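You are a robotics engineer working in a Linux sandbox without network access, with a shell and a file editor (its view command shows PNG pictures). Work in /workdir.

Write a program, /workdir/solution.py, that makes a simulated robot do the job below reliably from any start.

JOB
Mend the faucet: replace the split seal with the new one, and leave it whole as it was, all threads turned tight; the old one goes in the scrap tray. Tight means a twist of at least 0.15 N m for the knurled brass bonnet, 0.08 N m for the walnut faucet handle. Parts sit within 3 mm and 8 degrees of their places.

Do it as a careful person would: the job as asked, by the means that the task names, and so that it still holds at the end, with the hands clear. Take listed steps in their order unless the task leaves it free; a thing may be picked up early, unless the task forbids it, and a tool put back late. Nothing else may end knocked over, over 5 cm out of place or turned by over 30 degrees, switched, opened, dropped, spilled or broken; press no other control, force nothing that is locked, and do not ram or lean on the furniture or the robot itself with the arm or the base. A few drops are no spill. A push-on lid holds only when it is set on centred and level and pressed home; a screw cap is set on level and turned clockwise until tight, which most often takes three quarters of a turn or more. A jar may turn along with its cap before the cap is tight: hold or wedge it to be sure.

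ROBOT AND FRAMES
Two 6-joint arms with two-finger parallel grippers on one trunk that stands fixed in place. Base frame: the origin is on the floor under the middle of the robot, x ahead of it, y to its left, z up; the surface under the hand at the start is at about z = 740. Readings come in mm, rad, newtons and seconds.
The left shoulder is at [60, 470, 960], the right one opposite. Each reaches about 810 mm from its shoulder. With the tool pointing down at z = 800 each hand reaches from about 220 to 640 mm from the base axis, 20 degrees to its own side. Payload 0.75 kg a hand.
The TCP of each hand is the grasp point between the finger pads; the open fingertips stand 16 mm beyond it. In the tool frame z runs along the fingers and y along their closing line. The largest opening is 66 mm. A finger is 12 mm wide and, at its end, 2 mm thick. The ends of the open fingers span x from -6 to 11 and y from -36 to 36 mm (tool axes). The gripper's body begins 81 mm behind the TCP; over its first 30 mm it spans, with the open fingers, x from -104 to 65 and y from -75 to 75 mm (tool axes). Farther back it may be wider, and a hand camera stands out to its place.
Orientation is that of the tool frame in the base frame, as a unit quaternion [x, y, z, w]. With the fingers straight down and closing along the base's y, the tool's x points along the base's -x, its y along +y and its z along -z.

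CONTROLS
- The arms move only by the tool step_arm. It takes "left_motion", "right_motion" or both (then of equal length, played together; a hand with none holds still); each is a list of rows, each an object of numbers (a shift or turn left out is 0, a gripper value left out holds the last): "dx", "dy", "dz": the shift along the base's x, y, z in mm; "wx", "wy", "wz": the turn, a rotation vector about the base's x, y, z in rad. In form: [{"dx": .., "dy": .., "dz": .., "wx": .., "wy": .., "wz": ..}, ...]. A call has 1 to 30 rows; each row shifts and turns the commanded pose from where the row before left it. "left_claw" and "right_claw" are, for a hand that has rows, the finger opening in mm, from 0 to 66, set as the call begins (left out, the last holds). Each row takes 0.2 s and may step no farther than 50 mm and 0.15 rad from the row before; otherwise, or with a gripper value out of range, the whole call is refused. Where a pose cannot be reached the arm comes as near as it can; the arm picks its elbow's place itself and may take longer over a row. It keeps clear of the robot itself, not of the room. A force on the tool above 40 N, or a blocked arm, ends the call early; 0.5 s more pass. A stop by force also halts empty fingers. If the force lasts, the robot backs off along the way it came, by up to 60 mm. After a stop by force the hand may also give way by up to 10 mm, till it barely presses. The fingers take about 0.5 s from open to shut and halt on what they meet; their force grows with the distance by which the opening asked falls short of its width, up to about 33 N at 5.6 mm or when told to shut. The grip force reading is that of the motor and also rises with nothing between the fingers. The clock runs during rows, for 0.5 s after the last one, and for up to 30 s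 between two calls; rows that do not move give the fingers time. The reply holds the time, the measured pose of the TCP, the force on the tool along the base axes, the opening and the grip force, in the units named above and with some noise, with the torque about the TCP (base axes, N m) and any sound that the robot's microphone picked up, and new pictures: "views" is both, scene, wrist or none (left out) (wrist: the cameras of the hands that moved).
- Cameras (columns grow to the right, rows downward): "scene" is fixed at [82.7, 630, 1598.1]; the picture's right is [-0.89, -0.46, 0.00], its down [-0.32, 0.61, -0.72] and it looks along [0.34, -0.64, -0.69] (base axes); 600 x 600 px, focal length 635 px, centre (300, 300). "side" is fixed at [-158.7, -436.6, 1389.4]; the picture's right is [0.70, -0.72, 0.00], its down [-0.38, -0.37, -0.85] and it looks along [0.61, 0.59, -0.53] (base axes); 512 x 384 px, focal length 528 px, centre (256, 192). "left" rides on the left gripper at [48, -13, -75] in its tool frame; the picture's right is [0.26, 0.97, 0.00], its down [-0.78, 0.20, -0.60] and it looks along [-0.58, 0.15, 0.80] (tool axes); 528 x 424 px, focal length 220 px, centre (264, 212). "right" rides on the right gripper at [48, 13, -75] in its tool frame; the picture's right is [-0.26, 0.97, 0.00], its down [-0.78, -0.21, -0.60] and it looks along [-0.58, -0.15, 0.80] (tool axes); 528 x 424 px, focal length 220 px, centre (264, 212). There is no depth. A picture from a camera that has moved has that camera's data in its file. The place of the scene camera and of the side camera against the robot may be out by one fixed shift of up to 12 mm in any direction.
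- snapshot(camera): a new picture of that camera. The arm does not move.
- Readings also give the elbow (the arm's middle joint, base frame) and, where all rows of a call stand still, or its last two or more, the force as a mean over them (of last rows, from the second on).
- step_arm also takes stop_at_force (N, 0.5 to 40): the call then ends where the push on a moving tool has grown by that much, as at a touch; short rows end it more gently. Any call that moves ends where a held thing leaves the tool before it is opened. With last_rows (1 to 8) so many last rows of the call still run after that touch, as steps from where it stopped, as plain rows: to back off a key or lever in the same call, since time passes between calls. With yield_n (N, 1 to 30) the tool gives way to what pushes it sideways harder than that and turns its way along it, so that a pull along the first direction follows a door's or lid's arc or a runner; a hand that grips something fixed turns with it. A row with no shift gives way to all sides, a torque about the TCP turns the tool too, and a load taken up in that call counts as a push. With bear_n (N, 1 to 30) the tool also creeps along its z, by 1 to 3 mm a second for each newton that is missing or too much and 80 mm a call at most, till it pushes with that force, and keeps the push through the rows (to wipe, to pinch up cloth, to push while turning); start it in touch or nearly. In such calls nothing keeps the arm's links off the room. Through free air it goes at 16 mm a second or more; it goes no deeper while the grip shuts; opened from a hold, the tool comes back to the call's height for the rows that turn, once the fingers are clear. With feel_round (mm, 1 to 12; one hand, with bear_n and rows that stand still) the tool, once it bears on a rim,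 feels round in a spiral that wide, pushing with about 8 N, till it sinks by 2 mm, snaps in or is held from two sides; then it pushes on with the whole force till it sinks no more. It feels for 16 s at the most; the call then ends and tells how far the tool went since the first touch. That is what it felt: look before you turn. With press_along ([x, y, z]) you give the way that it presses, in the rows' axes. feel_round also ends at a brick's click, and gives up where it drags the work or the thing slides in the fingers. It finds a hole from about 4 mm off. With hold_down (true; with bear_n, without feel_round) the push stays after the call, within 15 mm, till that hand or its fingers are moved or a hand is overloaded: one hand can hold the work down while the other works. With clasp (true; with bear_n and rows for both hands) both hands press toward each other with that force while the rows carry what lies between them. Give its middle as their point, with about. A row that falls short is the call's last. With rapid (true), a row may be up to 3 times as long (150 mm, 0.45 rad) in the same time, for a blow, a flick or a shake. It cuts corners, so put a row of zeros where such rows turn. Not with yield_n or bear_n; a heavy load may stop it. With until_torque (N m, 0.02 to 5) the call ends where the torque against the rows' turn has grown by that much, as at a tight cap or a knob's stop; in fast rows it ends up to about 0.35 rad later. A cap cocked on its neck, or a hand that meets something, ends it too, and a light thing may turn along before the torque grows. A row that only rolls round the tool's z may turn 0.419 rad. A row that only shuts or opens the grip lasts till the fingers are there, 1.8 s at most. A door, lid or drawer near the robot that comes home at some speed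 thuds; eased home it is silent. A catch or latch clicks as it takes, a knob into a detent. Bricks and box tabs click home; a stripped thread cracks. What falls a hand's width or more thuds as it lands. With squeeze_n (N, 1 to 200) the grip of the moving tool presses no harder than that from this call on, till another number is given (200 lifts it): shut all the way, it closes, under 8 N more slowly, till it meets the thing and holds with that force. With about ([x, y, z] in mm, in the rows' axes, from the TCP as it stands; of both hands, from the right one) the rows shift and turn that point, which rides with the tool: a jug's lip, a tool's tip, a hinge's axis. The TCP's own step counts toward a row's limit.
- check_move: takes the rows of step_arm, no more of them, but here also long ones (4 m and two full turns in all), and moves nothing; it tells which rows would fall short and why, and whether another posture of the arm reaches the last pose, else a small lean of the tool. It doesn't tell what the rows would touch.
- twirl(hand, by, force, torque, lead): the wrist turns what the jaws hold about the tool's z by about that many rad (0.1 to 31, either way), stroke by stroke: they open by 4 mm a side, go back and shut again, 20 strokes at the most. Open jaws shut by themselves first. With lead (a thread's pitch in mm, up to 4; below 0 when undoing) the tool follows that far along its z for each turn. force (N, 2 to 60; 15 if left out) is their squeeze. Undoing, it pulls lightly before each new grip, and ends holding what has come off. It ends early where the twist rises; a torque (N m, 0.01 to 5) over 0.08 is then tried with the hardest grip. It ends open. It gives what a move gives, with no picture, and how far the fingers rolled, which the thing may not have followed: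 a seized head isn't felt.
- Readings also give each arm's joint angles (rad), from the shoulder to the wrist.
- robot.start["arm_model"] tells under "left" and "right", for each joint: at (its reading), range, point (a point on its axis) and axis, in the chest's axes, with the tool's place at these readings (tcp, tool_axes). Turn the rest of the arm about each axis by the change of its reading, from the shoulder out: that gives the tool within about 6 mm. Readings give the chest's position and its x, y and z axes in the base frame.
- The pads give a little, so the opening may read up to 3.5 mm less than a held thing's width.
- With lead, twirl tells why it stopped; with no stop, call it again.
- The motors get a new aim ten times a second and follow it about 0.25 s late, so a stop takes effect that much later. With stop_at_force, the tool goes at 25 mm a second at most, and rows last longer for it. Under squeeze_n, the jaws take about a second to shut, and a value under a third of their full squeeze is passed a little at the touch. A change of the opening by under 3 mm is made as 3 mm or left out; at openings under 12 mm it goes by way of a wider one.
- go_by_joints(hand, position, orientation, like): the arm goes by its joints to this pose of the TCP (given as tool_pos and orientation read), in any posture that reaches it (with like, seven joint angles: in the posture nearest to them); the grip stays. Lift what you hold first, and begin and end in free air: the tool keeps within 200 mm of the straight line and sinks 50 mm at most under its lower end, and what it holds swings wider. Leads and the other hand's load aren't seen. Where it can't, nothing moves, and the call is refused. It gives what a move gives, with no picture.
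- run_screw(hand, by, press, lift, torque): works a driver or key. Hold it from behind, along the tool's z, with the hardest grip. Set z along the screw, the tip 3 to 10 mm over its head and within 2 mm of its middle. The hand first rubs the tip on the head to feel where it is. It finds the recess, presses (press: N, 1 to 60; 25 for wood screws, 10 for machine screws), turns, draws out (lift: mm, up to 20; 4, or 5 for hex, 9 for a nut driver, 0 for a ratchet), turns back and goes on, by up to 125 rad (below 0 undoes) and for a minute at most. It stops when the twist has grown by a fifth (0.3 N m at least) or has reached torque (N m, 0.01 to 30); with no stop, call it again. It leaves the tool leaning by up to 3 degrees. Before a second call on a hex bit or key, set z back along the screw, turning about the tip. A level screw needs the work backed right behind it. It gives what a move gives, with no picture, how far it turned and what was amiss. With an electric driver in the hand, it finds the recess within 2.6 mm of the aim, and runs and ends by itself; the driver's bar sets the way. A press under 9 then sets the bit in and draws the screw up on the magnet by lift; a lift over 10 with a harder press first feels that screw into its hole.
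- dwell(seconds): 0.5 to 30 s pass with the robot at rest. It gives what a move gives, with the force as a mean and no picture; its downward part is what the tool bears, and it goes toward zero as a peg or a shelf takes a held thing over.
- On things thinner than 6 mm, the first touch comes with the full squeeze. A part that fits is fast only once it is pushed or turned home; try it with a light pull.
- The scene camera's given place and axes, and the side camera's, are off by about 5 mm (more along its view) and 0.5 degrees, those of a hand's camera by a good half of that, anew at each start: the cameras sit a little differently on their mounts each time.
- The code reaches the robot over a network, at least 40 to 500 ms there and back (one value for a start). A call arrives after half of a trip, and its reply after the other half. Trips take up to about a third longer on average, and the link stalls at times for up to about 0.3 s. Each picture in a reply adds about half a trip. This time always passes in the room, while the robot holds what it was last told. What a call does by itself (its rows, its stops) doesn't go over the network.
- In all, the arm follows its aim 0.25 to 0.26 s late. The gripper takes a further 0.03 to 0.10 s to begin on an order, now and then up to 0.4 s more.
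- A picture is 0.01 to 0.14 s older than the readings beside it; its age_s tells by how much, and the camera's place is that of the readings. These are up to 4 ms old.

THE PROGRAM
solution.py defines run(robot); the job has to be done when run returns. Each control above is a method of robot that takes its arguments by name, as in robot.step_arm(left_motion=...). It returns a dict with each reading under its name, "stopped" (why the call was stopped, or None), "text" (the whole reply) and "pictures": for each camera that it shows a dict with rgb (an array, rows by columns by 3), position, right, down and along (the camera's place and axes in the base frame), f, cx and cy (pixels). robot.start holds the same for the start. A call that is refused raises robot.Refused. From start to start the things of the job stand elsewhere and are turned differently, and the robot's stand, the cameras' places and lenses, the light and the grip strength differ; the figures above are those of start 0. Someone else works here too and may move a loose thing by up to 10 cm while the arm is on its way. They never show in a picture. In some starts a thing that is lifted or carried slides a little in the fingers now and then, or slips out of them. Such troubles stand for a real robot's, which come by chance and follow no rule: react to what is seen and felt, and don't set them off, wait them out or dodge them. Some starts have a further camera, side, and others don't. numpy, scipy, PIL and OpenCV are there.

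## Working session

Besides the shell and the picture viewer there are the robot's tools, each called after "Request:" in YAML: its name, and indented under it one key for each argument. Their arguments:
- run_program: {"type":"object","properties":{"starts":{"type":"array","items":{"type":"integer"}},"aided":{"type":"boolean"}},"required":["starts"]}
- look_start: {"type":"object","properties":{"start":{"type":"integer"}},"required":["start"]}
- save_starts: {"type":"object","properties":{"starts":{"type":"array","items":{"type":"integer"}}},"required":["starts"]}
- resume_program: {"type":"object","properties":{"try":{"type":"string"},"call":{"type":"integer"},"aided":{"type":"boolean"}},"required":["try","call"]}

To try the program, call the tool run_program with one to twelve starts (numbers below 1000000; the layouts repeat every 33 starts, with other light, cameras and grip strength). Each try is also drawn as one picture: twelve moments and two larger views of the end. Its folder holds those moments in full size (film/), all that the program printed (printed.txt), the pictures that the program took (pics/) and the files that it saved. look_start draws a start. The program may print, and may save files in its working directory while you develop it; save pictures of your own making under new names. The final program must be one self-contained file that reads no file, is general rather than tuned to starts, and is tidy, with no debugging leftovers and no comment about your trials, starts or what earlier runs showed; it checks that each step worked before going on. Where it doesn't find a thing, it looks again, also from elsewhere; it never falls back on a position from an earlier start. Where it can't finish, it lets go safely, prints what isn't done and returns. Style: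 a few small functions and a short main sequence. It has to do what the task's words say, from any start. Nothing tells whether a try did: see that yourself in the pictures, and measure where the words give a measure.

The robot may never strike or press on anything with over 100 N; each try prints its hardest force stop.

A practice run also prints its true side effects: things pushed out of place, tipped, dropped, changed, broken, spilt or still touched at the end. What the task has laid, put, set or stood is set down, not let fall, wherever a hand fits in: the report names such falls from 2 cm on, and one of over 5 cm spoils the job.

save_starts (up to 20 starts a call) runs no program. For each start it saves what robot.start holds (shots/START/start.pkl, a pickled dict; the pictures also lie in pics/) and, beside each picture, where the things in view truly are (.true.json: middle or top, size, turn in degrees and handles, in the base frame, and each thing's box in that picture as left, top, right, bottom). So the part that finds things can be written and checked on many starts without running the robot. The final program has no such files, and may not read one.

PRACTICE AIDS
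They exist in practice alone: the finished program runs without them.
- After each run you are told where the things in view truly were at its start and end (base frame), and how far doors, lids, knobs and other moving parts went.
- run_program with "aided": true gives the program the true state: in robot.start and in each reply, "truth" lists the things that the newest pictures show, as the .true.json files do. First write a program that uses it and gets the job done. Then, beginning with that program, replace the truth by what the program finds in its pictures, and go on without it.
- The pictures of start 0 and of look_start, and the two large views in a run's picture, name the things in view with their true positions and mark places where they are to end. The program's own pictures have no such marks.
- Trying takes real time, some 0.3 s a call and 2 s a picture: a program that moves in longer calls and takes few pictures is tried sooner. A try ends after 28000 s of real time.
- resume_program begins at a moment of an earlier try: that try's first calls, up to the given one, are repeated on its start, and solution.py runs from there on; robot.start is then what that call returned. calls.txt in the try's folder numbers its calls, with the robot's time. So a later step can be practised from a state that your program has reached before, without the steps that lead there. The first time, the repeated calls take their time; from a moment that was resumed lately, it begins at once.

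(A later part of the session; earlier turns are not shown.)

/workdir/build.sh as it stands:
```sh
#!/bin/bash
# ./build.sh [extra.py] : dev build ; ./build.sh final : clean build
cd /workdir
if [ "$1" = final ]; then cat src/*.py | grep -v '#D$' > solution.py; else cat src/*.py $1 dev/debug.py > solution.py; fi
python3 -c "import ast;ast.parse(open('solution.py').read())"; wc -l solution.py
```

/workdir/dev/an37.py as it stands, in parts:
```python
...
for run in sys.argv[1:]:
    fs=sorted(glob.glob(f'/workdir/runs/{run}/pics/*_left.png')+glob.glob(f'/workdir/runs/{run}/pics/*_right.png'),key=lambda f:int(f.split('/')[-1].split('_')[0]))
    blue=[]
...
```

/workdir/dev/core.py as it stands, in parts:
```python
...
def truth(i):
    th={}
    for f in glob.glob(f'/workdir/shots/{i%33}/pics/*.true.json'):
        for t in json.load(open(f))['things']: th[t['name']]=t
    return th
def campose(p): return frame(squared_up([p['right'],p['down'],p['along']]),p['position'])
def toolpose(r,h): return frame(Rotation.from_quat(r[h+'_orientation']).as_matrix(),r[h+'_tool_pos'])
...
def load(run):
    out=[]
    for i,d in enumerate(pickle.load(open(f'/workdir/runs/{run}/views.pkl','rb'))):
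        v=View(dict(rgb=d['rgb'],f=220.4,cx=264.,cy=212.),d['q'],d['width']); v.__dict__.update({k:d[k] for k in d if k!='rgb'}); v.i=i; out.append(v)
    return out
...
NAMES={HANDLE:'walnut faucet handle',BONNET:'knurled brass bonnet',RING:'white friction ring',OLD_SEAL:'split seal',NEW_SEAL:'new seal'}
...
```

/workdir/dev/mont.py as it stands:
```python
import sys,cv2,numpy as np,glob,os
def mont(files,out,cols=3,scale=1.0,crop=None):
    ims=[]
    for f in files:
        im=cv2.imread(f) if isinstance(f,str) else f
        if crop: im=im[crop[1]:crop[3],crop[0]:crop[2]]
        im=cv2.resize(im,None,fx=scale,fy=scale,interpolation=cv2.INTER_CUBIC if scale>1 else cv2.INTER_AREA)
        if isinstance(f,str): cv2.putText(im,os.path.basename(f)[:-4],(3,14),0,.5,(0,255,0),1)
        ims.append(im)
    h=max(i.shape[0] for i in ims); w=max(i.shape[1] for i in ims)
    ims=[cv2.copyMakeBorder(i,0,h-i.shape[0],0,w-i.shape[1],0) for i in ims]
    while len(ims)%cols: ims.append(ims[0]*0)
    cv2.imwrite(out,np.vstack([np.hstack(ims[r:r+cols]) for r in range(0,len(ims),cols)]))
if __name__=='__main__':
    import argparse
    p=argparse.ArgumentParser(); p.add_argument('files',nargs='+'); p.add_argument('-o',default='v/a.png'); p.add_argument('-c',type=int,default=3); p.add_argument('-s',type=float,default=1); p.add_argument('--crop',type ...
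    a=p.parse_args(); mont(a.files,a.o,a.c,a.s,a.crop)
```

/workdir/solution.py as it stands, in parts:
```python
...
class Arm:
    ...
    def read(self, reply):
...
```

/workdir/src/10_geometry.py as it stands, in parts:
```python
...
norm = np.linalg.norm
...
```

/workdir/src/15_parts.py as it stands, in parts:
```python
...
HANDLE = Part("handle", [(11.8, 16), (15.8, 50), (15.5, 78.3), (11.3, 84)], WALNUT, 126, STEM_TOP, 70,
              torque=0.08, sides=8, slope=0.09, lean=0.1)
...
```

```bash
cd /workdir && python3 - <<'E'
s=open('src/40_faucet.py').read()
if not s.startswith('\n\n'): open('src/40_faucet.py','w').write('\n'+s)
E
./build.sh final; grep -n "note(\|tag(\|true_at\|keep(\|#D\|_STATE\|_tb\|open(\|truth" solution.py; awk 'length>120' solution.py; python3 - <<'E'
import ast,re,collections
s=open('/workdir/solution.py').read(); t=ast.parse(s)
print('triple blanks',len(re.findall(r'\n\n\n\n',s)),'single before section',len(re.findall(r'[^\n]\n\n# ---',s)))
names=[n.name for n in ast.walk(t) if isinstance(n,(ast.FunctionDef,ast.ClassDef))]+[x.id for n in t.body if isinstance(n,ast.Assign) for g in n.targets for x in ast.walk(g) if isinstance(x,ast.Name)]
print('unused',[n for n in names if len(re.findall(r'\b'+n+r'\b',s))<2])
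print('longest',sorted([(n.end_lineno-n.lineno+1,n.name) for n in ast.walk(t) if isinstance(n,ast.FunctionDef)])[-4:])
E
grep -n "#" solution.py | grep -v -- "-----" | cut -c1-150; cp -r src old/src_run038
```

```text
1510 solution.py
triple blanks 1 single before section 0
unused ['run']
longest [(21, 'calibrate'), (21, 'finds'), (22, 'set_down'), (25, 'lower')]
21:TIP = 16.0  # the fingertips stand this far beyond the TCP
159:# Colours are (middle, spread) of lightness, red over green and green over blue, less those of the table.
351:# Errors of the readings: base shift and turn, offsets of joints 2 to 6, camera shift and turn, edge bias.
353:# How far the command has to lead each joint to move it backward or forward, against weight and friction.
355:RUN_UP = np.array([-8, -42, -24, 17, 34, -20]) * 1e-3  # the joints begin an exact approach this far from its end
538:# Rods (from, to, radius) that cover the faucet: body, spout, bonnet, handle and the upright.
722:DECK_FRONT, DECK_TOP = 116.0, 95.0  # the robot's own stand, before its shoulders and over the table
724:SURE = 0.3  # the least score of a fit that is believed
725:# Boxes (low corner, high corner, widens with the opening) that cover a hand, in the tool's frame.
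903:ASKEW = (1.05, np.inf)  # how askew to a part's axis the fingers may be: so as to stand it up, and if need be
```

```bash
cd /workdir && python3 - <<'E'
import glob
for i,f in enumerate(sorted(glob.glob('src/*.py'))):
    s=open(f).read().strip('\n')+'\n'
    open(f,'w').write(('\n\n' if i else '')+s)
E
./build.sh final; python3 -c "
import re;s=open('solution.py').read();print(len(re.findall(r'\n\n\n\n',s)))"; rm -rf old/src_run038; cp -r src old/src_run038; md5sum solution.py
```

```text
1509 solution.py
0
03270b8966484041d8ee6a74ea89f7b5  solution.py
```

Request:
run_program:
  starts: [112,113,114,115,116,117,118,119,120,121,122,123]

```text
start 112: the program ran to its end; ended at 1214 s after 664 calls; force stops 0; side effects: none; picture: runs/038_start112/film.png
truly, at the start (base frame, mm): new seal middle [311.0, -34.0, 744.0], turned -20.0 degrees; knurled brass bonnet middle [420.0, 110.0, 845.0], turned -90.0 degrees; walnut faucet handle middle [420.0, 110.0, 908.0], turned -90.0 degrees; scrap top [462.0, -85.0, 744.0], turned -101.0 degrees; scrap tray middle [462.0, -85.0, 753.0], turned -101.0 degrees; peg board middle [423.0, 397.0, 751.0], turned -72.0 degrees
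truly, at the end (base frame, mm): new seal middle [420.0, 109.0, 845.0], turned 0.0 degrees; knurled brass bonnet middle [420.0, 110.0, 846.0], turned 11.0 degrees; walnut faucet handle middle [420.0, 110.0, 908.0], turned -163.0 degrees; split seal middle [461.0, -89.0, 748.0], turned 174.0 degrees; scrap top [462.0, -85.0, 744.0], turned -101.0 degrees; peg board middle [423.0, 397.0, 751.0], turned -72.0 degrees
Trouble: the split seal is not where it was
The faucet is mended.

start 113: the program ran to its end; ended at 911 s after 581 calls; force stops 0; side effects: none; picture: runs/038_start113/film.png
truly, at the start (base frame, mm): new seal middle [531.0, 24.0, 744.0], turned -28.0 degrees; knurled brass bonnet middle [470.0, 160.0, 845.0], turned -90.0 degrees; walnut faucet handle middle [470.0, 160.0, 908.0], turned -90.0 degrees; scrap top [372.0, -25.0, 744.0], turned 39.0 degrees; scrap tray middle [372.0, -25.0, 753.0], turned 39.0 degrees
truly, at the end (base frame, mm): new seal middle [470.0, 160.0, 845.0], turned -154.0 degrees; knurled brass bonnet middle [470.0, 160.0, 846.0], turned -180.0 degrees; walnut faucet handle middle [470.0, 160.0, 908.0], turned -162.0 degrees; split seal middle [371.0, -27.0, 748.0], turned -103.0 degrees; scrap top [372.0, -25.0, 744.0], turned 39.0 degrees; peg board middle [484.0, 403.0, 751.0], turned -114.0 degrees
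The faucet is mended.

start 114: the program ran to its end; ended at 1221 s after 885 calls; force stops 0; side effects: none; picture: runs/038_start114/film.png
truly, at the start (base frame, mm): new seal middle [352.0, -13.0, 744.0], turned -139.0 degrees; knurled brass bonnet middle [470.0, 60.0, 845.0], turned -90.0 degrees; walnut faucet handle middle [470.0, 60.0, 908.0], turned -90.0 degrees; scrap top [351.0, -209.0, 744.0], turned 150.0 degrees; scrap tray middle [351.0, -209.0, 753.0], turned 150.0 degrees; peg board middle [400.0, 313.0, 751.0], turned -74.0 degrees
truly, at the end (base frame, mm): new seal middle [470.0, 60.0, 844.0], turned 120.0 degrees; knurled brass bonnet middle [470.0, 60.0, 846.0], turned -84.0 degrees; walnut faucet handle middle [470.0, 60.0, 908.0], turned -109.0 degrees; split seal middle [353.0, -214.0, 748.0], turned 12.0 degrees; scrap top [351.0, -209.0, 744.0], turned 150.0 degrees; peg board middle [400.0, 313.0, 751.0], turned -74.0 degrees; scrap tray middle [351.0, -209.0, 753.0], turned 150.0 degrees
The faucet is mended.

start 115: the program ran to its end; ended at 1081 s after 669 calls; force stops 0; side effects: none; picture: runs/038_start115/film.png
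truly, at the start (base frame, mm): new seal middle [458.0, 21.0, 744.0], turned 120.0 degrees; knurled brass bonnet middle [420.0, 110.0, 845.0], turned -90.0 degrees; walnut faucet handle middle [420.0, 110.0, 908.0], turned -90.0 degrees; scrap top [394.0, -97.0, 744.0], turned -93.0 degrees; scrap tray middle [394.0, -97.0, 753.0], turned -93.0 degrees; peg board middle [397.0, 339.0, 751.0], turned -108.0 degrees; leaflet middle [629.0, 138.0, 873.0], turned -88.0 degrees
truly, at the end (base frame, mm): new seal middle [420.0, 109.0, 845.0], turned -96.0 degrees; knurled brass bonnet middle [420.0, 110.0, 846.0], turned -7.0 degrees; walnut faucet handle middle [420.0, 110.0, 908.0], turned -164.0 degrees; split seal middle [394.0, -105.0, 748.0], turned -39.0 degrees; scrap top [394.0, -97.0, 744.0], turned -93.0 degrees; peg board middle [397.0, 339.0, 751.0], turned -108.0 degrees
The faucet is mended.

start 116: the program ran to its end; ended at 1350 s after 882 calls; force stops 0; side effects: none; picture: runs/038_start116/film.png
truly, at the start (base frame, mm): new seal middle [443.0, -51.0, 744.0], turned -25.0 degrees; knurled brass bonnet middle [470.0, 60.0, 845.0], turned -90.0 degrees; walnut faucet handle middle [470.0, 60.0, 908.0], turned -90.0 degrees; scrap top [415.0, -187.0, 744.0], turned 42.0 degrees; scrap tray middle [415.0, -187.0, 753.0], turned 42.0 degrees
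truly, at the end (base frame, mm): new seal middle [470.0, 59.0, 844.0], turned -29.0 degrees; knurled brass bonnet middle [470.0, 60.0, 846.0], turned -99.0 degrees; walnut faucet handle middle [470.0, 60.0, 909.0], turned -108.0 degrees; split seal middle [417.0, -194.0, 748.0], turned -118.0 degrees; scrap top [415.0, -187.0, 744.0], turned 42.0 degrees; peg board middle [464.0, 325.0, 751.0], turned -90.0 degrees; scrap tray middle [415.0, -187.0, 753.0], turned 42.0 degrees
Trouble: the left arm was stopped (stopped in row 3 (left hand): the held thing left the tool; the commanded pose is now the measured one)
The faucet is mended.

start 117: the program ran to its end; ended at 1412 s after 972 calls; force stops 0; side effects: none; picture: runs/038_start117/film.png
truly, at the start (base frame, mm): new seal middle [386.0, 137.0, 744.0], turned -82.0 degrees; knurled brass bonnet middle [470.0, 60.0, 845.0], turned -90.0 degrees; walnut faucet handle middle [470.0, 60.0, 908.0], turned -90.0 degrees; scrap top [451.0, -124.0, 744.0], turned 140.0 degrees; peg board middle [444.0, 322.0, 751.0], turned -60.0 degrees; scrap tray middle [451.0, -124.0, 753.0], turned 140.0 degrees
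truly, at the end (base frame, mm): new seal middle [470.0, 60.0, 844.0], turned -32.0 degrees; knurled brass bonnet middle [470.0, 60.0, 846.0], turned -91.0 degrees; walnut faucet handle middle [470.0, 60.0, 908.0], turned -102.0 degrees; split seal middle [451.0, -129.0, 748.0], turned -158.0 degrees; scrap top [451.0, -124.0, 744.0], turned 140.0 degrees; peg board middle [444.0, 322.0, 751.0], turned -60.0 degrees
Trouble: the split seal is not where it was
The faucet is mended.

start 118: the program ran to its end; ended at 957 s after 617 calls; force stops 0; side effects: none; picture: runs/038_start118/film.png
truly, at the start (base frame, mm): new seal middle [331.0, -215.0, 744.0], turned -148.0 degrees; knurled brass bonnet middle [370.0, 60.0, 845.0], turned -90.0 degrees; walnut faucet handle middle [370.0, 60.0, 908.0], turned -90.0 degrees; scrap top [408.0, -108.0, 744.0], turned -16.0 degrees; scrap tray middle [408.0, -108.0, 753.0], turned -16.0 degrees; leaflet middle [622.0, 153.0, 873.0], turned -97.0 degrees
truly, at the end (base frame, mm): new seal middle [370.0, 60.0, 845.0], turned 166.0 degrees; knurled brass bonnet middle [370.0, 60.0, 846.0], turned -165.0 degrees; walnut faucet handle middle [370.0, 60.0, 908.0], turned -163.0 degrees; split seal middle [405.0, -107.0, 748.0], turned -20.0 degrees; scrap top [408.0, -108.0, 744.0], turned -16.0 degrees; peg board middle [410.0, 335.0, 751.0], turned -75.0 degrees
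The faucet is mended.

start 119: the program ran to its end; ended at 883 s after 553 calls; force stops 0; side effects: none; picture: runs/038_start119/film.png
truly, at the start (base frame, mm): new seal middle [345.0, 96.0, 744.0], turned -2.0 degrees; knurled brass bonnet middle [470.0, 210.0, 845.0], turned -90.0 degrees; walnut faucet handle middle [470.0, 210.0, 908.0], turned -90.0 degrees; scrap top [381.0, -42.0, 744.0], turned -93.0 degrees; peg board middle [374.0, 413.0, 751.0], turned -61.0 degrees; leaflet middle [671.0, 238.0, 873.0], turned -100.0 degrees
truly, at the end (base frame, mm): new seal middle [469.0, 210.0, 845.0], turned 14.0 degrees; knurled brass bonnet middle [470.0, 210.0, 846.0], turned -175.0 degrees; walnut faucet handle middle [470.0, 210.0, 908.0], turned -166.0 degrees; split seal middle [379.0, -51.0, 748.0], turned 133.0 degrees; scrap top [381.0, -42.0, 744.0], turned -93.0 degrees; peg board middle [374.0, 413.0, 751.0], turned -61.0 degrees
The faucet is mended.

start 120: the program ran to its end; ended at 1238 s after 924 calls; force stops 0; side effects: none; picture: runs/038_start120/film.png
truly, at the start (base frame, mm): new seal middle [372.0, -111.0, 744.0], turned 10.0 degrees; knurled brass bonnet middle [420.0, 10.0, 845.0], turned -90.0 degrees; walnut faucet handle middle [420.0, 10.0, 908.0], turned -90.0 degrees; scrap top [331.0, -226.0, 744.0], turned -148.0 degrees; scrap tray middle [331.0, -226.0, 753.0], turned -148.0 degrees; peg board middle [341.0, 253.0, 751.0], turned -104.0 degrees
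truly, at the end (base frame, mm): knurled brass bonnet middle [420.0, 10.0, 846.0], turned -85.0 degrees; walnut faucet handle middle [420.0, 10.0, 908.0], turned -112.0 degrees; split seal middle [331.0, -233.0, 748.0], turned -43.0 degrees; scrap top [331.0, -226.0, 744.0], turned -148.0 degrees; peg board middle [341.0, 253.0, 751.0], turned -104.0 degrees; scrap tray middle [331.0, -226.0, 753.0], turned -148.0 degrees
Trouble: the split seal is not where it was
The faucet is mended.

start 121: the program ran to its end; ended at 1221 s after 893 calls; force stops 0; side effects: none; picture: runs/038_start121/film.png
truly, at the start (base frame, mm): new seal middle [378.0, 11.0, 744.0], turned 116.0 degrees; knurled brass bonnet middle [470.0, 60.0, 845.0], turned -90.0 degrees; walnut faucet handle middle [470.0, 60.0, 908.0], turned -90.0 degrees; scrap top [470.0, -93.0, 744.0], turned 84.0 degrees; peg board middle [295.0, 165.0, 751.0], turned -95.0 degrees; scrap tray middle [470.0, -93.0, 753.0], turned 84.0 degrees
truly, at the end (base frame, mm): new seal middle [470.0, 60.0, 844.0], turned 0.0 degrees; knurled brass bonnet middle [470.0, 60.0, 845.0], turned -88.0 degrees; walnut faucet handle middle [470.0, 60.0, 908.0], turned -120.0 degrees; split seal middle [471.0, -96.0, 748.0], turned 169.0 degrees; scrap top [471.0, -93.0, 744.0], turned 84.0 degrees; peg board middle [295.0, 165.0, 751.0], turned -95.0 degrees
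Trouble: the friction ring is not where it was
The faucet is mended.

start 122: the program ran to its end; ended at 1088 s after 652 calls; force stops 0; side effects: none; picture: runs/038_start122/film.png
truly, at the start (base frame, mm): new seal middle [457.0, -35.0, 744.0], turned -60.0 degrees; knurled brass bonnet middle [370.0, 60.0, 845.0], turned -90.0 degrees; walnut faucet handle middle [370.0, 60.0, 908.0], turned -90.0 degrees; scrap top [353.0, -129.0, 744.0], turned -138.0 degrees; scrap tray middle [353.0, -129.0, 753.0], turned -138.0 degrees; leaflet middle [612.0, 151.0, 873.0], turned -88.0 degrees; peg board middle [397.0, 339.0, 751.0], turned -109.0 degrees
truly, at the end (base frame, mm): knurled brass bonnet middle [370.0, 60.0, 846.0], turned 90.0 degrees; walnut faucet handle middle [370.0, 60.0, 908.0], turned -167.0 degrees; split seal middle [356.0, -136.0, 748.0], turned 44.0 degrees; scrap top [353.0, -129.0, 744.0], turned -138.0 degrees; peg board middle [397.0, 339.0, 751.0], turned -109.0 degrees; scrap tray middle [353.0, -129.0, 753.0], turned -138.0 degrees
The faucet is mended.

start 123: the program ran to its end; ended at 1581 s after 1069 calls; force stops 0; side effects: none; picture: runs/038_start123/film.png
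truly, at the start (base frame, mm): new seal middle [388.0, 3.0, 744.0], turned 4.0 degrees; knurled brass bonnet middle [470.0, 60.0, 845.0], turned -90.0 degrees; walnut faucet handle middle [470.0, 60.0, 908.0], turned -90.0 degrees; scrap top [433.0, -97.0, 744.0], turned 88.0 degrees; scrap tray middle [433.0, -97.0, 753.0], turned 88.0 degrees
truly, at the end (base frame, mm): new seal middle [470.0, 60.0, 844.0], turned 57.0 degrees; knurled brass bonnet middle [470.0, 60.0, 846.0], turned -50.0 degrees; walnut faucet handle middle [470.0, 60.0, 908.0], turned -109.0 degrees; split seal middle [435.0, -104.0, 748.0], turned -41.0 degrees; scrap top [434.0, -97.0, 744.0], turned 88.0 degrees; peg board middle [507.0, 313.0, 751.0], turned -111.0 degrees
Trouble: the left arm was stopped (stopped in row 10 (left hand): the held thing left the tool; the commanded pose is now the measured one)
Trouble: the bonnet is not where it was
Trouble: the bonnet is not where it was
Trouble: the left arm was stopped (stopped in row 4 (left hand): the held thing left the tool; the commanded pose is now the measured one)
The faucet is mended.
```

```bash
cd /workdir; cat > dev/an41.py <<'E'
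# the stem with both washers on it, in final-build runs
from core import *
ims=[]
for d in sorted(glob.glob(f'/workdir/runs/{sys.argv[1]}_start*')):
    i=int(d.split('start')[1]); F=np.array(truth(i)[NAMES[HANDLE]]['centre'][:2])
    fs=sorted(glob.glob(d+'/pics/*_left.png'),key=lambda f:int(f.split('/')[-1].split('_')[0]))
    at=[norm(np.array(json.load(open(f[:-3]+'json'))['position'][:2])-F)<125 and json.load(open(f[:-3]+'json'))['position'][2]>955 for f in fs]
    best=None
    for f,a in zip(fs,at):
        im=cv2.imread(f).astype(int)[95:215,215:315]; red=(im[...,2]>1.9*im[...,1])&(im[...,2]>1.9*im[...,0])&(im[...,2]>105)&(abs(im[...,1]-im[...,0])<22)
        brass=((im[...,1]>1.9*im[...,0])&(im[...,2]>90)).mean()
        if a and red.sum()>12 and brass<.05 and red.sum()<900: best=f
    im=cv2.resize(cv2.imread(best)[60:230,180:350],None,fx=1.7,fy=1.7,interpolation=cv2.INTER_CUBIC); cv2.putText(im,'%d %s'%(i,best.split('/')[-1]),(3,16),0,.55,(0,255,0),2); ims.append(im)
mont(ims,'v/a.png',6)
E
python3 dev/an41.py 038; for s in 116 123; do python3 - $s <<'E'
import sys,glob,json
fs=sorted(glob.glob(f'/workdir/runs/038_start{sys.argv[1]}/pics/*t.json'),key=lambda f:int(f.split('/')[-1].split('_')[0]))
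print(sys.argv[1],' '.join('%s%s(%d,%d,%d)'%(f.split('/')[-1].split('_')[0],f.split('_')[-1][0],*json.load(open(f))['position']) for f in fs[10:]))
E
done
```

```text
116 025l(410,101,1029) 201l(397,42,1020) 203l(305,110,981) 206l(302,113,896) 215l(301,112,914) 219l(410,93,958) 365l(407,36,975) 367l(322,191,936) 369l(322,190,856) 379l(320,193,870) 382l(416,90,975) 398l(420,87,977) 400l(231,111,940) 402l(231,109,859) 411l(229,111,874) 414l(419,89,968) 438l(418,87,978) 440l(280,-61,935) 443l(279,-63,855) 452l(280,-62,872) 455r(366,-109,1086) 457r(287,-10,1086) 459r(389,-66,1085) 462r(342,-138,1057) 464r(326,-180,984) 466r(240,-103,982) 468r(307,-108,1078) 471r(289,-49,883) 476r(289,-49,833) 479r(289,-50,861) 481r(392,-157,949) 483r(392,-156,872) 493r(391,-157,883) 494r(391,-157,883) 499l(388,-2,864) 507l(387,-3,812) 510l(385,-3,837) 513l(406,100,959) 518l(407,100,957) 537l(405,102,953) 540l(231,109,879) 549l(231,110,825) 552l(232,111,856) 554l(417,88,978) 577l(418,88,970) 595l(425,97,978) 598l(321,189,874) 612l(322,190,823) 615l(320,191,854) 618l(411,96,976) 632l(413,95,946) 758l(452,127,958) 761l(302,110,920) 766l(302,112,868) 774l(198,164,1070) 778l(362,108,955) 780l(314,42,952) 783l(300,112,917) 791l(301,114,869) 794l(300,115,896) 796l(408,98,1022) 807l(408,98,1013) 945l(409,100,1038)
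123 025l(411,104,1028) 184l(402,47,1023) 186l(265,107,982) 188l(264,112,900) 198l(264,113,918) 201l(415,100,960) 340l(411,42,978) 347l(197,166,1070) 350l(240,160,905) 352l(220,119,907) 356l(421,95,977) 384l(422,92,978) 386l(269,234,937) 388l(270,234,858) 397l(268,237,874) 400l(420,93,969) 422l(423,92,980) 424l(270,-85,936) 427l(271,-85,856) 436l(271,-85,869) 439r(359,-104,1085) 441r(296,-5,1075) 443r(404,-57,1074) 446r(357,-130,1049) 448r(345,-173,977) 450r(254,-96,980) 452r(326,-98,1077) 455r(263,-66,882) 463r(261,-68,832) 466r(261,-69,861) 468r(388,-96,947) 470r(389,-95,865) 480r(388,-98,880) 481r(388,-98,880) 485l(378,65,876) 490l(381,66,825) 493l(381,66,853) 496l(422,95,981) 510l(420,94,973) 527l(419,93,967) 531l(271,232,879) 542l(272,235,827) 545l(271,235,858) 547l(419,94,978) 564l(422,94,975) 580l(418,94,981) 583l(210,77,864) 594l(211,81,811) 597l(211,81,842) 599l(282,85,911) 601l(282,82,842) 612l(282,81,860) 616l(196,167,1071) 619l(297,198,905) 621l(256,126,909) 626l(321,233,848) 634l(321,230,798) 640l(196,164,1072) 643l(305,193,905) 645l(263,123,911) 650l(328,229,849) 655l(328,229,798) 658l(327,229,827) 661l(302,94,948) 663l(317,169,883) 672l(319,165,907) 676l(341,198,875) 683l(194,165,1072) 686l(305,257,906) 688l(274,180,911) 691l(254,244,877) 702l(256,247,824) 705l(255,247,854) 713l(197,164,1068) 716l(286,241,903) 718l(251,168,909) 722l(308,233,880) 730l(308,236,831) 733l(306,237,859) 735l(363,167,912) 738l(378,170,832) 750l(377,170,853) 754l(195,166,1071) 757l(296,194,906) 759l(254,123,910) 762l(213,123,846) 770l(216,123,796) 774l(215,124,827) 777l(351,105,942) 779l(339,162,889) 792l(337,159,906) 796l(196,163,1072) 799l(305,206,906) 801l(267,134,911) 805l(255,199,876) 813l(256,201,824) 816l(254,202,856) 818l(411,102,976) 832l(414,100,948) 954l(467,136,959) 957l(264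,112,920) 965l(265,114,869) 968l(263,115,898) 970l(409,107,1023) 994l(410,105,1014) 1135l(403,82,1038)
```

View /workdir/v/a.png

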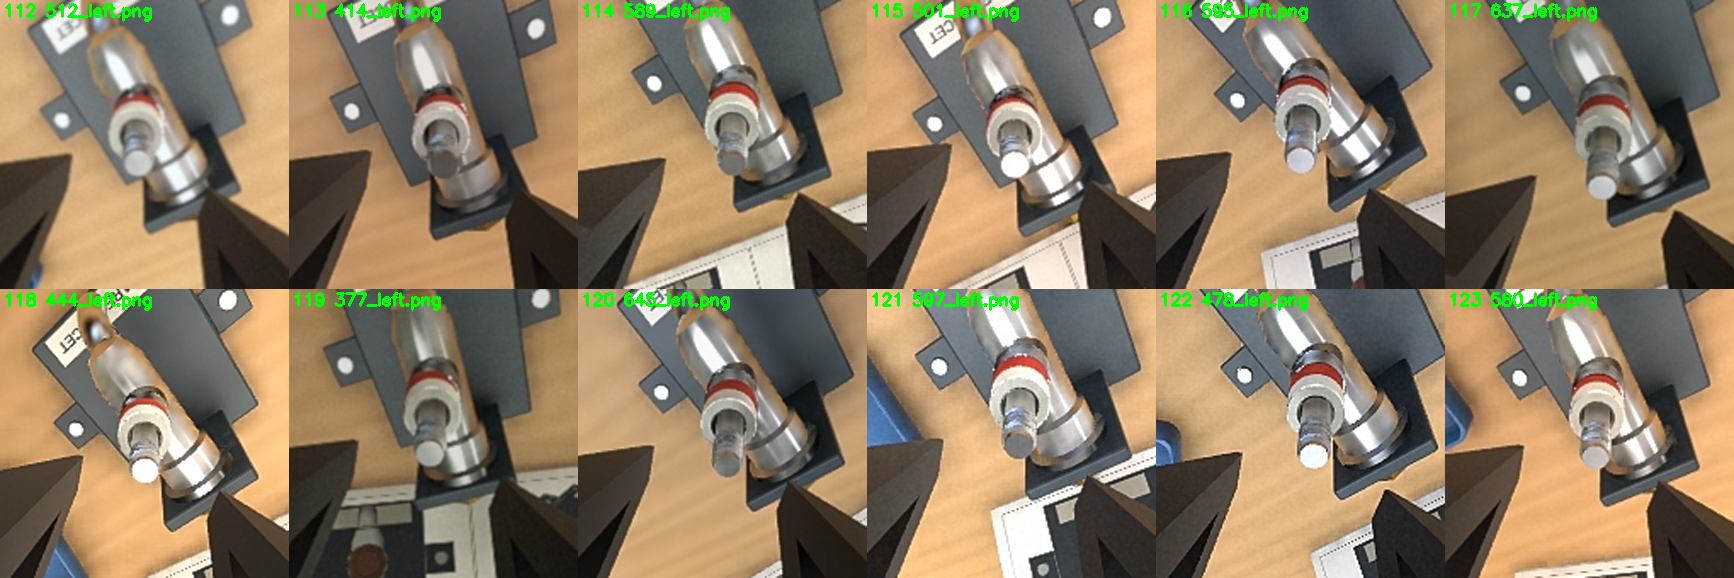

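```bash
cd /workdir && A=runs/038_start123/pics; B=runs/038_start116/pics; python3 dev/mont.py $A/340_left.png $A/347_left.png $A/350_left.png $A/612_left.png $A/634_left.png $A/705_left.png $A/716_left.png $A/816_left.png $A/1135_left.png $B/766_left.png $B/778_left.png $B/945_left.png -c 4 -s 0.72
```

```text
(no output)
```

View /workdir/v/a.png

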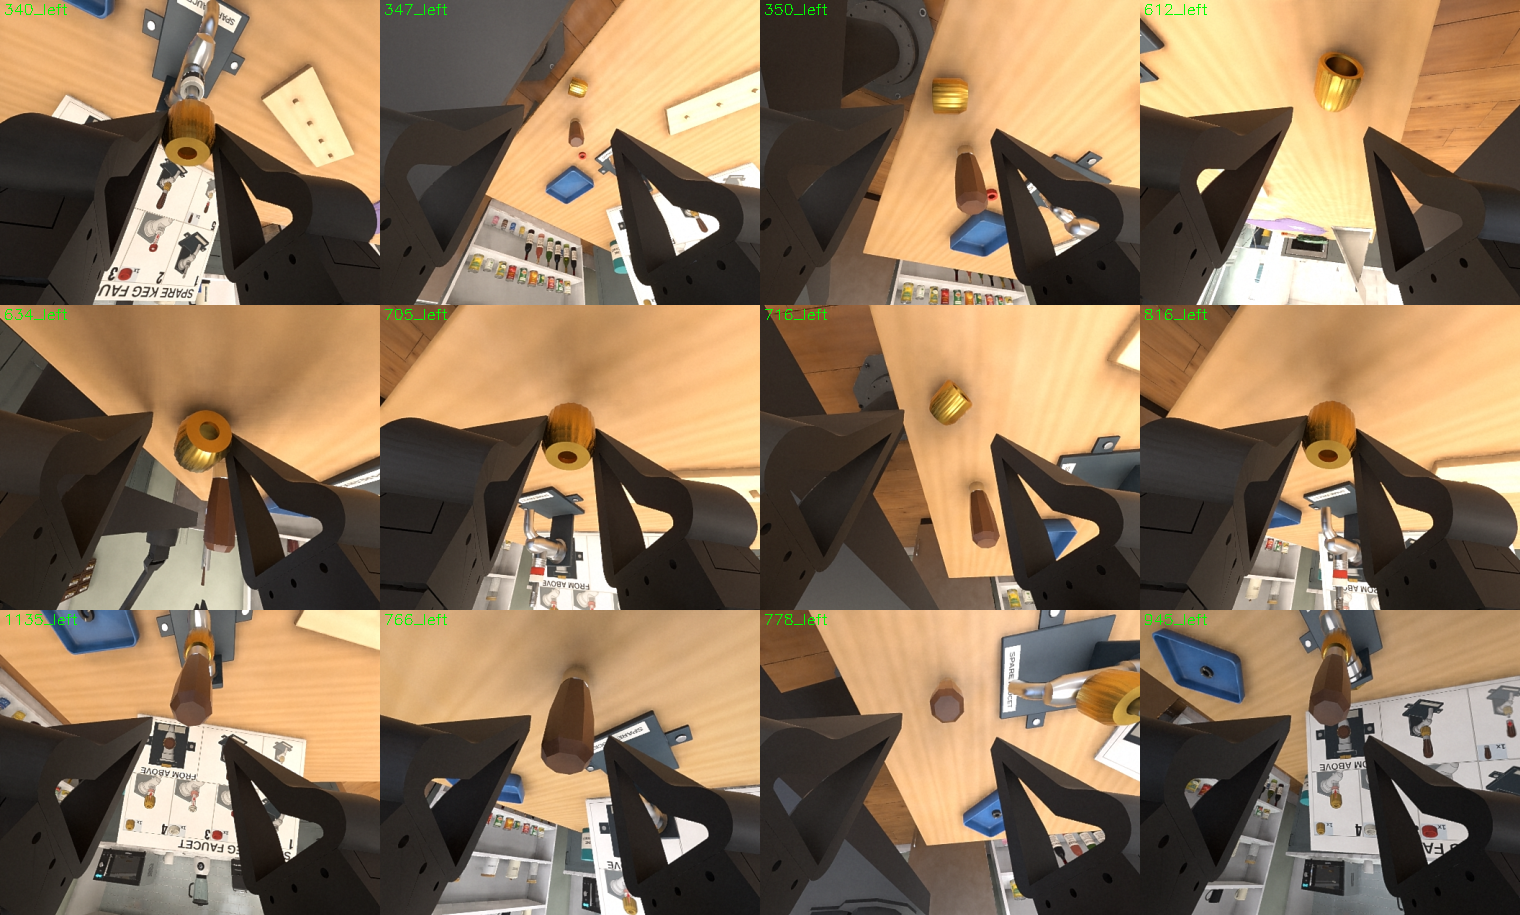

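```bash
cd /workdir && md5sum solution.py && wc -l solution.py && ls && ls dev | head -80
```

```text
03270b8966484041d8ee6a74ea89f7b5  solution.py
1509 solution.py
build.sh
dev
old
pics
runs
shots
solution.py
src
start0
v
an1.py
an10.py
an11.py
an12.py
an13.py
an14.py
an15.py
an16.py
an17.py
an18.py
an19.py
an2.py
an20.py
an21.py
an22.py
an23.py
an24.py
an25.py
an26.py
an27.py
an28.py
an29.py
an3.py
an30.py
an31.py
an32.py
an33.py
an34.py
an35.py
an36.py
an37.py
an38.py
an39.py
an4.pkl
an4.py
an40.py
an41.py
an5.py
an6.py
an7.py
an8.py
an9.py
base.py
base2.py
bench.py
bench_make.py
calib.py
core.py
debug.py
e1.py
e10.py
e11.py
e12.py
e13.py
e14.py
e15.py
e2.py
e3.py
e4.py
e5.py
e6.py
e7.py
e8.py
e9.py
f.sh
fing.py
gfit.pkl
gfit.py
kin.py
m1.py
m2.py
m3.py
m4.py
m5.py
m6.py
mock.py
mont.py
nt.sh
ortho.py
peek.py
```

Request:
run_program:
  starts: [124,125,126,127,128,129,130,131,132,133,134,135]

```text
start 124: the program ran to its end; ended at 801 s after 491 calls; force stops 0; side effects: kt split is still touched; picture: runs/039_start124/film.png
truly, at the start (base frame, mm): new seal middle [286.0, 19.0, 744.0], turned 35.0 degrees; knurled brass bonnet middle [370.0, 60.0, 845.0], turned -90.0 degrees; walnut faucet handle middle [370.0, 60.0, 908.0], turned -90.0 degrees; scrap top [395.0, -99.0, 744.0], turned -144.0 degrees; scrap tray middle [395.0, -99.0, 753.0], turned -144.0 degrees; peg board middle [362.0, 288.0, 751.0], turned -117.0 degrees
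truly, at the end (base frame, mm): new seal middle [286.0, 19.0, 744.0], turned 35.0 degrees; white friction ring middle [224.0, 0.0, 744.0], turned 148.0 degrees; knurled brass bonnet middle [243.0, 188.0, 755.0], turned -103.0 degrees; walnut faucet handle middle [254.0, 112.0, 782.0], turned -172.0 degrees; split seal middle [258.0, -400.0, 1046.0], turned 108.0 degrees; scrap top [395.0, -99.0, 744.0], turned -144.0 degrees; peg board middle [362.0, 288.0, 751.0], turned -117.0 degrees
Trouble: the right camera sees too little of the faucet
Trouble: the right camera sees too little of the faucet
Trouble: the right camera sees too little of the faucet
Trouble: the right camera sees too little of the faucet
Trouble: the split seal is not where it was
Trouble: no hand gets at the split seal
Trouble: the place for the split seal has changed
Trouble: the place for the split seal has changed
Trouble: the place for the split seal has changed
Not done: discard the split seal, mount the new seal, mount the friction ring, mount the bonnet, mount the handle.

start 125: the program ran to its end; ended at 950 s after 530 calls; force stops 0; side effects: none; picture: runs/039_start125/film.png
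truly, at the start (base frame, mm): new seal middle [389.0, -195.0, 744.0], turned 108.0 degrees; knurled brass bonnet middle [470.0, 60.0, 845.0], turned -90.0 degrees; walnut faucet handle middle [470.0, 60.0, 908.0], turned -90.0 degrees; scrap top [391.0, -87.0, 744.0], turned 0.0 degrees; scrap tray middle [391.0, -87.0, 753.0], turned 0.0 degrees; peg board middle [421.0, 293.0, 751.0], turned -73.0 degrees
truly, at the end (base frame, mm): new seal middle [389.0, -195.0, 744.0], turned 108.0 degrees; white friction ring middle [337.0, 250.0, 744.0], turned -64.0 degrees; knurled brass bonnet middle [365.0, 160.0, 755.0], turned -74.0 degrees; walnut faucet handle middle [357.0, 66.0, 782.0], turned -112.0 degrees; split seal middle [282.0, -24.0, 744.0], turned -49.0 degrees; scrap top [391.0, -87.0, 744.0], turned 0.0 degrees; peg board middle [421.0, 293.0, 751.0], turned -73.0 degrees
Trouble: the place for the split seal has changed
Trouble: the tray is nowhere to be seen
Trouble: the tray is nowhere to be seen
Trouble: the tray is nowhere to be seen
Trouble: the tray is nowhere to be seen
Trouble: the tray is nowhere to be seen
Trouble: the tray is nowhere to be seen
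Trouble: the tray is nowhere to be seen
Not done: discard the split seal, mount the new seal, mount the friction ring, mount the bonnet, mount the handle.

start 126: the program ran to its end; ended at 1300 s after 926 calls; force stops 0; side effects: none; picture: runs/039_start126/film.png
truly, at the start (base frame, mm): new seal middle [425.0, -24.0, 744.0], turned 104.0 degrees; knurled brass bonnet middle [470.0, 60.0, 845.0], turned -90.0 degrees; walnut faucet handle middle [470.0, 60.0, 908.0], turned -90.0 degrees; scrap top [519.0, -171.0, 744.0], turned -51.0 degrees; peg board middle [369.0, 306.0, 751.0], turned -68.0 degrees
truly, at the end (base frame, mm): new seal middle [471.0, 60.0, 844.0], turned 60.0 degrees; knurled brass bonnet middle [470.0, 60.0, 846.0], turned -41.0 degrees; walnut faucet handle middle [470.0, 60.0, 908.0], turned -109.0 degrees; split seal middle [524.0, -180.0, 748.0], turned -106.0 degrees; scrap top [519.0, -171.0, 744.0], turned -51.0 degrees; peg board middle [369.0, 306.0, 751.0], turned -68.0 degrees
Trouble: the bonnet sticks on the stem
The faucet is mended.

start 127: the program ran to its end; ended at 1078 s after 639 calls; force stops 0; side effects: none; picture: runs/039_start127/film.png
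truly, at the start (base frame, mm): new seal middle [324.0, -9.0, 744.0], turned 81.0 degrees; knurled brass bonnet middle [420.0, 110.0, 845.0], turned -90.0 degrees; walnut faucet handle middle [420.0, 110.0, 908.0], turned -90.0 degrees; scrap top [425.0, -95.0, 744.0], turned 94.0 degrees; scrap tray middle [425.0, -95.0, 753.0], turned 94.0 degrees; peg board middle [419.0, 381.0, 751.0], turned -82.0 degrees
truly, at the end (base frame, mm): new seal middle [419.0, 110.0, 845.0], turned 92.0 degrees; knurled brass bonnet middle [420.0, 110.0, 846.0], turned 5.0 degrees; walnut faucet handle middle [420.0, 110.0, 908.0], turned -163.0 degrees; split seal middle [428.0, -100.0, 748.0], turned 20.0 degrees; scrap top [426.0, -94.0, 744.0], turned 94.0 degrees; peg board middle [419.0, 381.0, 751.0], turned -82.0 degrees
The faucet is mended.

start 128: the program ran to its end; ended at 977 s after 608 calls; force stops 0; side effects: none; picture: runs/039_start128/film.png
truly, at the start (base frame, mm): new seal middle [276.0, -20.0, 744.0], turned 171.0 degrees; knurled brass bonnet middle [370.0, 60.0, 845.0], turned -90.0 degrees; walnut faucet handle middle [370.0, 60.0, 908.0], turned -90.0 degrees; scrap top [374.0, -106.0, 744.0], turned -89.0 degrees; scrap tray middle [374.0, -106.0, 753.0], turned -89.0 degrees; peg board middle [375.0, 307.0, 751.0], turned -88.0 degrees; leaflet middle [587.0, 51.0, 873.0], turned -94.0 degrees
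truly, at the end (base frame, mm): new seal middle [370.0, 60.0, 844.0], turned -177.0 degrees; knurled brass bonnet middle [370.0, 60.0, 845.0], turned -26.0 degrees; walnut faucet handle middle [370.0, 60.0, 908.0], turned 175.0 degrees; split seal middle [374.0, -114.0, 748.0], turned -38.0 degrees; scrap top [374.0, -106.0, 744.0], turned -89.0 degrees; peg board middle [375.0, 307.0, 751.0], turned -88.0 degrees; scrap tray middle [374.0, -106.0, 753.0], turned -89.0 degrees
The faucet is mended.

start 129: the program ran to its end; ended at 1385 s after 993 calls; force stops 0; side effects: none; picture: runs/039_start129/film.png
truly, at the start (base frame, mm): new seal middle [294.0, -89.0, 744.0], turned -156.0 degrees; knurled brass bonnet middle [420.0, 10.0, 845.0], turned -90.0 degrees; walnut faucet handle middle [420.0, 10.0, 908.0], turned -90.0 degrees; scrap top [420.0, -202.0, 744.0], turned 0.0 degrees; scrap tray middle [420.0, -202.0, 753.0], turned 0.0 degrees; peg board middle [326.0, 209.0, 751.0], turned -119.0 degrees; leaflet middle [640.0, 18.0, 873.0], turned -81.0 degrees
truly, at the end (base frame, mm): new seal middle [420.0, 9.0, 844.0], turned 83.0 degrees; knurled brass bonnet middle [420.0, 10.0, 845.0], turned -105.0 degrees; walnut faucet handle middle [420.0, 10.0, 908.0], turned -114.0 degrees; split seal middle [423.0, -208.0, 748.0], turned -106.0 degrees; scrap top [420.0, -202.0, 744.0], turned 0.0 degrees; peg board middle [326.0, 209.0, 751.0], turned -119.0 degrees; scrap tray middle [420.0, -202.0, 753.0], turned 0.0 degrees
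Trouble: the new seal is not where it was
The faucet is mended.

start 130: the program ran to its end; ended at 1248 s after 721 calls; force stops 0; side effects: none; picture: runs/039_start130/film.png
truly, at the start (base frame, mm): new seal middle [294.0, 95.0, 744.0], turned 126.0 degrees; knurled brass bonnet middle [370.0, 10.0, 845.0], turned -90.0 degrees; walnut faucet handle middle [370.0, 10.0, 908.0], turned -90.0 degrees; scrap top [346.0, -156.0, 744.0], turned 147.0 degrees; scrap tray middle [346.0, -156.0, 753.0], turned 147.0 degrees; peg board middle [359.0, 287.0, 751.0], turned -102.0 degrees; leaflet middle [581.0, 38.0, 873.0], turned -91.0 degrees
truly, at the end (base frame, mm): new seal middle [370.0, 10.0, 845.0], turned 169.0 degrees; knurled brass bonnet middle [370.0, 10.0, 846.0], turned 14.0 degrees; walnut faucet handle middle [370.0, 10.0, 908.0], turned -78.0 degrees; split seal middle [346.0, -164.0, 748.0], turned 50.0 degrees; scrap top [346.0, -156.0, 744.0], turned 147.0 degrees; peg board middle [359.0, 287.0, 751.0], turned -102.0 degrees; scrap tray middle [346.0, -156.0, 753.0], turned 147.0 degrees
Trouble: the left arm was stopped (stopped in row 2 (left hand): the held thing left the tool; the commanded pose is now the measured one)
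The faucet is mended.

start 131: the program ran to its end; ended at 1004 s after 629 calls; force stops 0; side effects: none; picture: runs/039_start131/film.png
truly, at the start (base frame, mm): new seal middle [334.0, -135.0, 744.0], turned -165.0 degrees; knurled brass bonnet middle [470.0, 160.0, 845.0], turned -90.0 degrees; walnut faucet handle middle [470.0, 160.0, 908.0], turned -90.0 degrees; scrap top [320.0, 146.0, 744.0], turned -95.0 degrees; scrap tray middle [320.0, 146.0, 753.0], turned -95.0 degrees; peg board middle [410.0, 442.0, 751.0], turned -70.0 degrees
truly, at the end (base frame, mm): new seal middle [470.0, 160.0, 845.0], turned -143.0 degrees; knurled brass bonnet middle [470.0, 160.0, 846.0], turned -179.0 degrees; walnut faucet handle middle [470.0, 160.0, 908.0], turned -164.0 degrees; split seal middle [319.0, 144.0, 748.0], turned -64.0 degrees; scrap top [320.0, 146.0, 744.0], turned -95.0 degrees; peg board middle [410.0, 442.0, 751.0], turned -70.0 degrees; scrap tray middle [320.0, 146.0, 753.0], turned -95.0 degrees
The faucet is mended.

start 132: the program ran to its end; ended at 1436 s after 914 calls; force stops 0; side effects: none; picture: runs/039_start132/film.png
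truly, at the start (base frame, mm): new seal middle [318.0, -73.0, 744.0], turned 6.0 degrees; knurled brass bonnet middle [470.0, 110.0, 845.0], turned -90.0 degrees; walnut faucet handle middle [470.0, 110.0, 908.0], turned -90.0 degrees; scrap top [451.0, -19.0, 744.0], turned 6.0 degrees; peg board middle [311.0, 241.0, 751.0], turned -100.0 degrees; scrap tray middle [451.0, -19.0, 753.0], turned 6.0 degrees
truly, at the end (base frame, mm): knurled brass bonnet middle [470.0, 110.0, 846.0], turned -50.0 degrees; walnut faucet handle middle [470.0, 110.0, 908.0], turned -117.0 degrees; split seal middle [452.0, -22.0, 748.0], turned 54.0 degrees; scrap top [451.0, -19.0, 744.0], turned 6.0 degrees; peg board middle [311.0, 241.0, 751.0], turned -100.0 degrees
Trouble: the left arm was stopped (stopped in row 2 (left hand): the held thing left the tool; the commanded pose is now the measured one)
Trouble: the friction ring is not where it was
Trouble: the left arm was stopped (stopped in row 5 (left hand): the held thing left the tool; the commanded pose is now the measured one)
The faucet is mended.

start 133: the program ran to its end; ended at 972 s after 657 calls; force stops 0; side effects: none; picture: runs/039_start133/film.png
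truly, at the start (base frame, mm): new seal middle [325.0, -98.0, 744.0], turned -137.0 degrees; knurled brass bonnet middle [420.0, 110.0, 845.0], turned -90.0 degrees; walnut faucet handle middle [420.0, 110.0, 908.0], turned -90.0 degrees; scrap top [449.0, -129.0, 744.0], turned 75.0 degrees; peg board middle [336.0, 338.0, 751.0], turned -56.0 degrees; scrap tray middle [449.0, -129.0, 753.0], turned 75.0 degrees; leaflet middle [631.0, 219.0, 873.0], turned -77.0 degrees
truly, at the end (base frame, mm): new seal middle [420.0, 110.0, 844.0], turned -166.0 degrees; knurled brass bonnet middle [420.0, 110.0, 846.0], turned -7.0 degrees; walnut faucet handle middle [420.0, 110.0, 908.0], turned -163.0 degrees; split seal middle [450.0, -132.0, 748.0], turned -140.0 degrees; scrap top [449.0, -129.0, 744.0], turned 75.0 degrees; peg board middle [336.0, 338.0, 751.0], turned -56.0 degrees
The faucet is mended.

start 134: the program ran to its end; ended at 948 s after 608 calls; force stops 0; side effects: none; picture: runs/039_start134/film.png
truly, at the start (base frame, mm): new seal middle [396.0, -78.0, 744.0], turned -167.0 degrees; knurled brass bonnet middle [370.0, 60.0, 845.0], turned -90.0 degrees; walnut faucet handle middle [370.0, 60.0, 908.0], turned -90.0 degrees; scrap top [357.0, -187.0, 744.0], turned -20.0 degrees; scrap tray middle [357.0, -187.0, 753.0], turned -20.0 degrees; peg board middle [318.0, 272.0, 751.0], turned -57.0 degrees; leaflet middle [589.0, 88.0, 873.0], turned -93.0 degrees
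truly, at the end (base frame, mm): new seal middle [370.0, 59.0, 845.0], turned 169.0 degrees; knurled brass bonnet middle [370.0, 60.0, 846.0], turned -165.0 degrees; walnut faucet handle middle [370.0, 60.0, 908.0], turned -162.0 degrees; split seal middle [361.0, -192.0, 748.0], turned -59.0 degrees; scrap top [357.0, -187.0, 744.0], turned -20.0 degrees; peg board middle [318.0, 272.0, 751.0], turned -57.0 degrees; scrap tray middle [357.0, -187.0, 753.0], turned -20.0 degrees
The faucet is mended.

start 135: the program ran to its end; ended at 1105 s after 627 calls; force stops 0; side effects: none; picture: runs/039_start135/film.png
truly, at the start (base frame, mm): new seal middle [279.0, -37.0, 744.0], turned -103.0 degrees; knurled brass bonnet middle [370.0, 60.0, 845.0], turned -90.0 degrees; walnut faucet handle middle [370.0, 60.0, 908.0], turned -90.0 degrees; scrap top [371.0, -173.0, 744.0], turned 35.0 degrees; scrap tray middle [371.0, -173.0, 753.0], turned 35.0 degrees; leaflet middle [585.0, 152.0, 873.0], turned -86.0 degrees
truly, at the end (base frame, mm): new seal middle [370.0, 60.0, 845.0], turned -140.0 degrees; knurled brass bonnet middle [370.0, 60.0, 846.0], turned 16.0 degrees; walnut faucet handle middle [370.0, 60.0, 908.0], turned -173.0 degrees; split seal middle [376.0, -180.0, 748.0], turned 78.0 degrees; scrap top [371.0, -173.0, 744.0], turned 35.0 degrees; peg board middle [328.0, 342.0, 751.0], turned -110.0 degrees; scrap tray middle [371.0, -173.0, 753.0], turned 35.0 degrees
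Trouble: the bonnet sticks on the stem
Trouble: the left arm was stopped (stopped in row 3 (left hand): the held thing left the tool; the commanded pose is now the measured one)
The faucet is mended.
```

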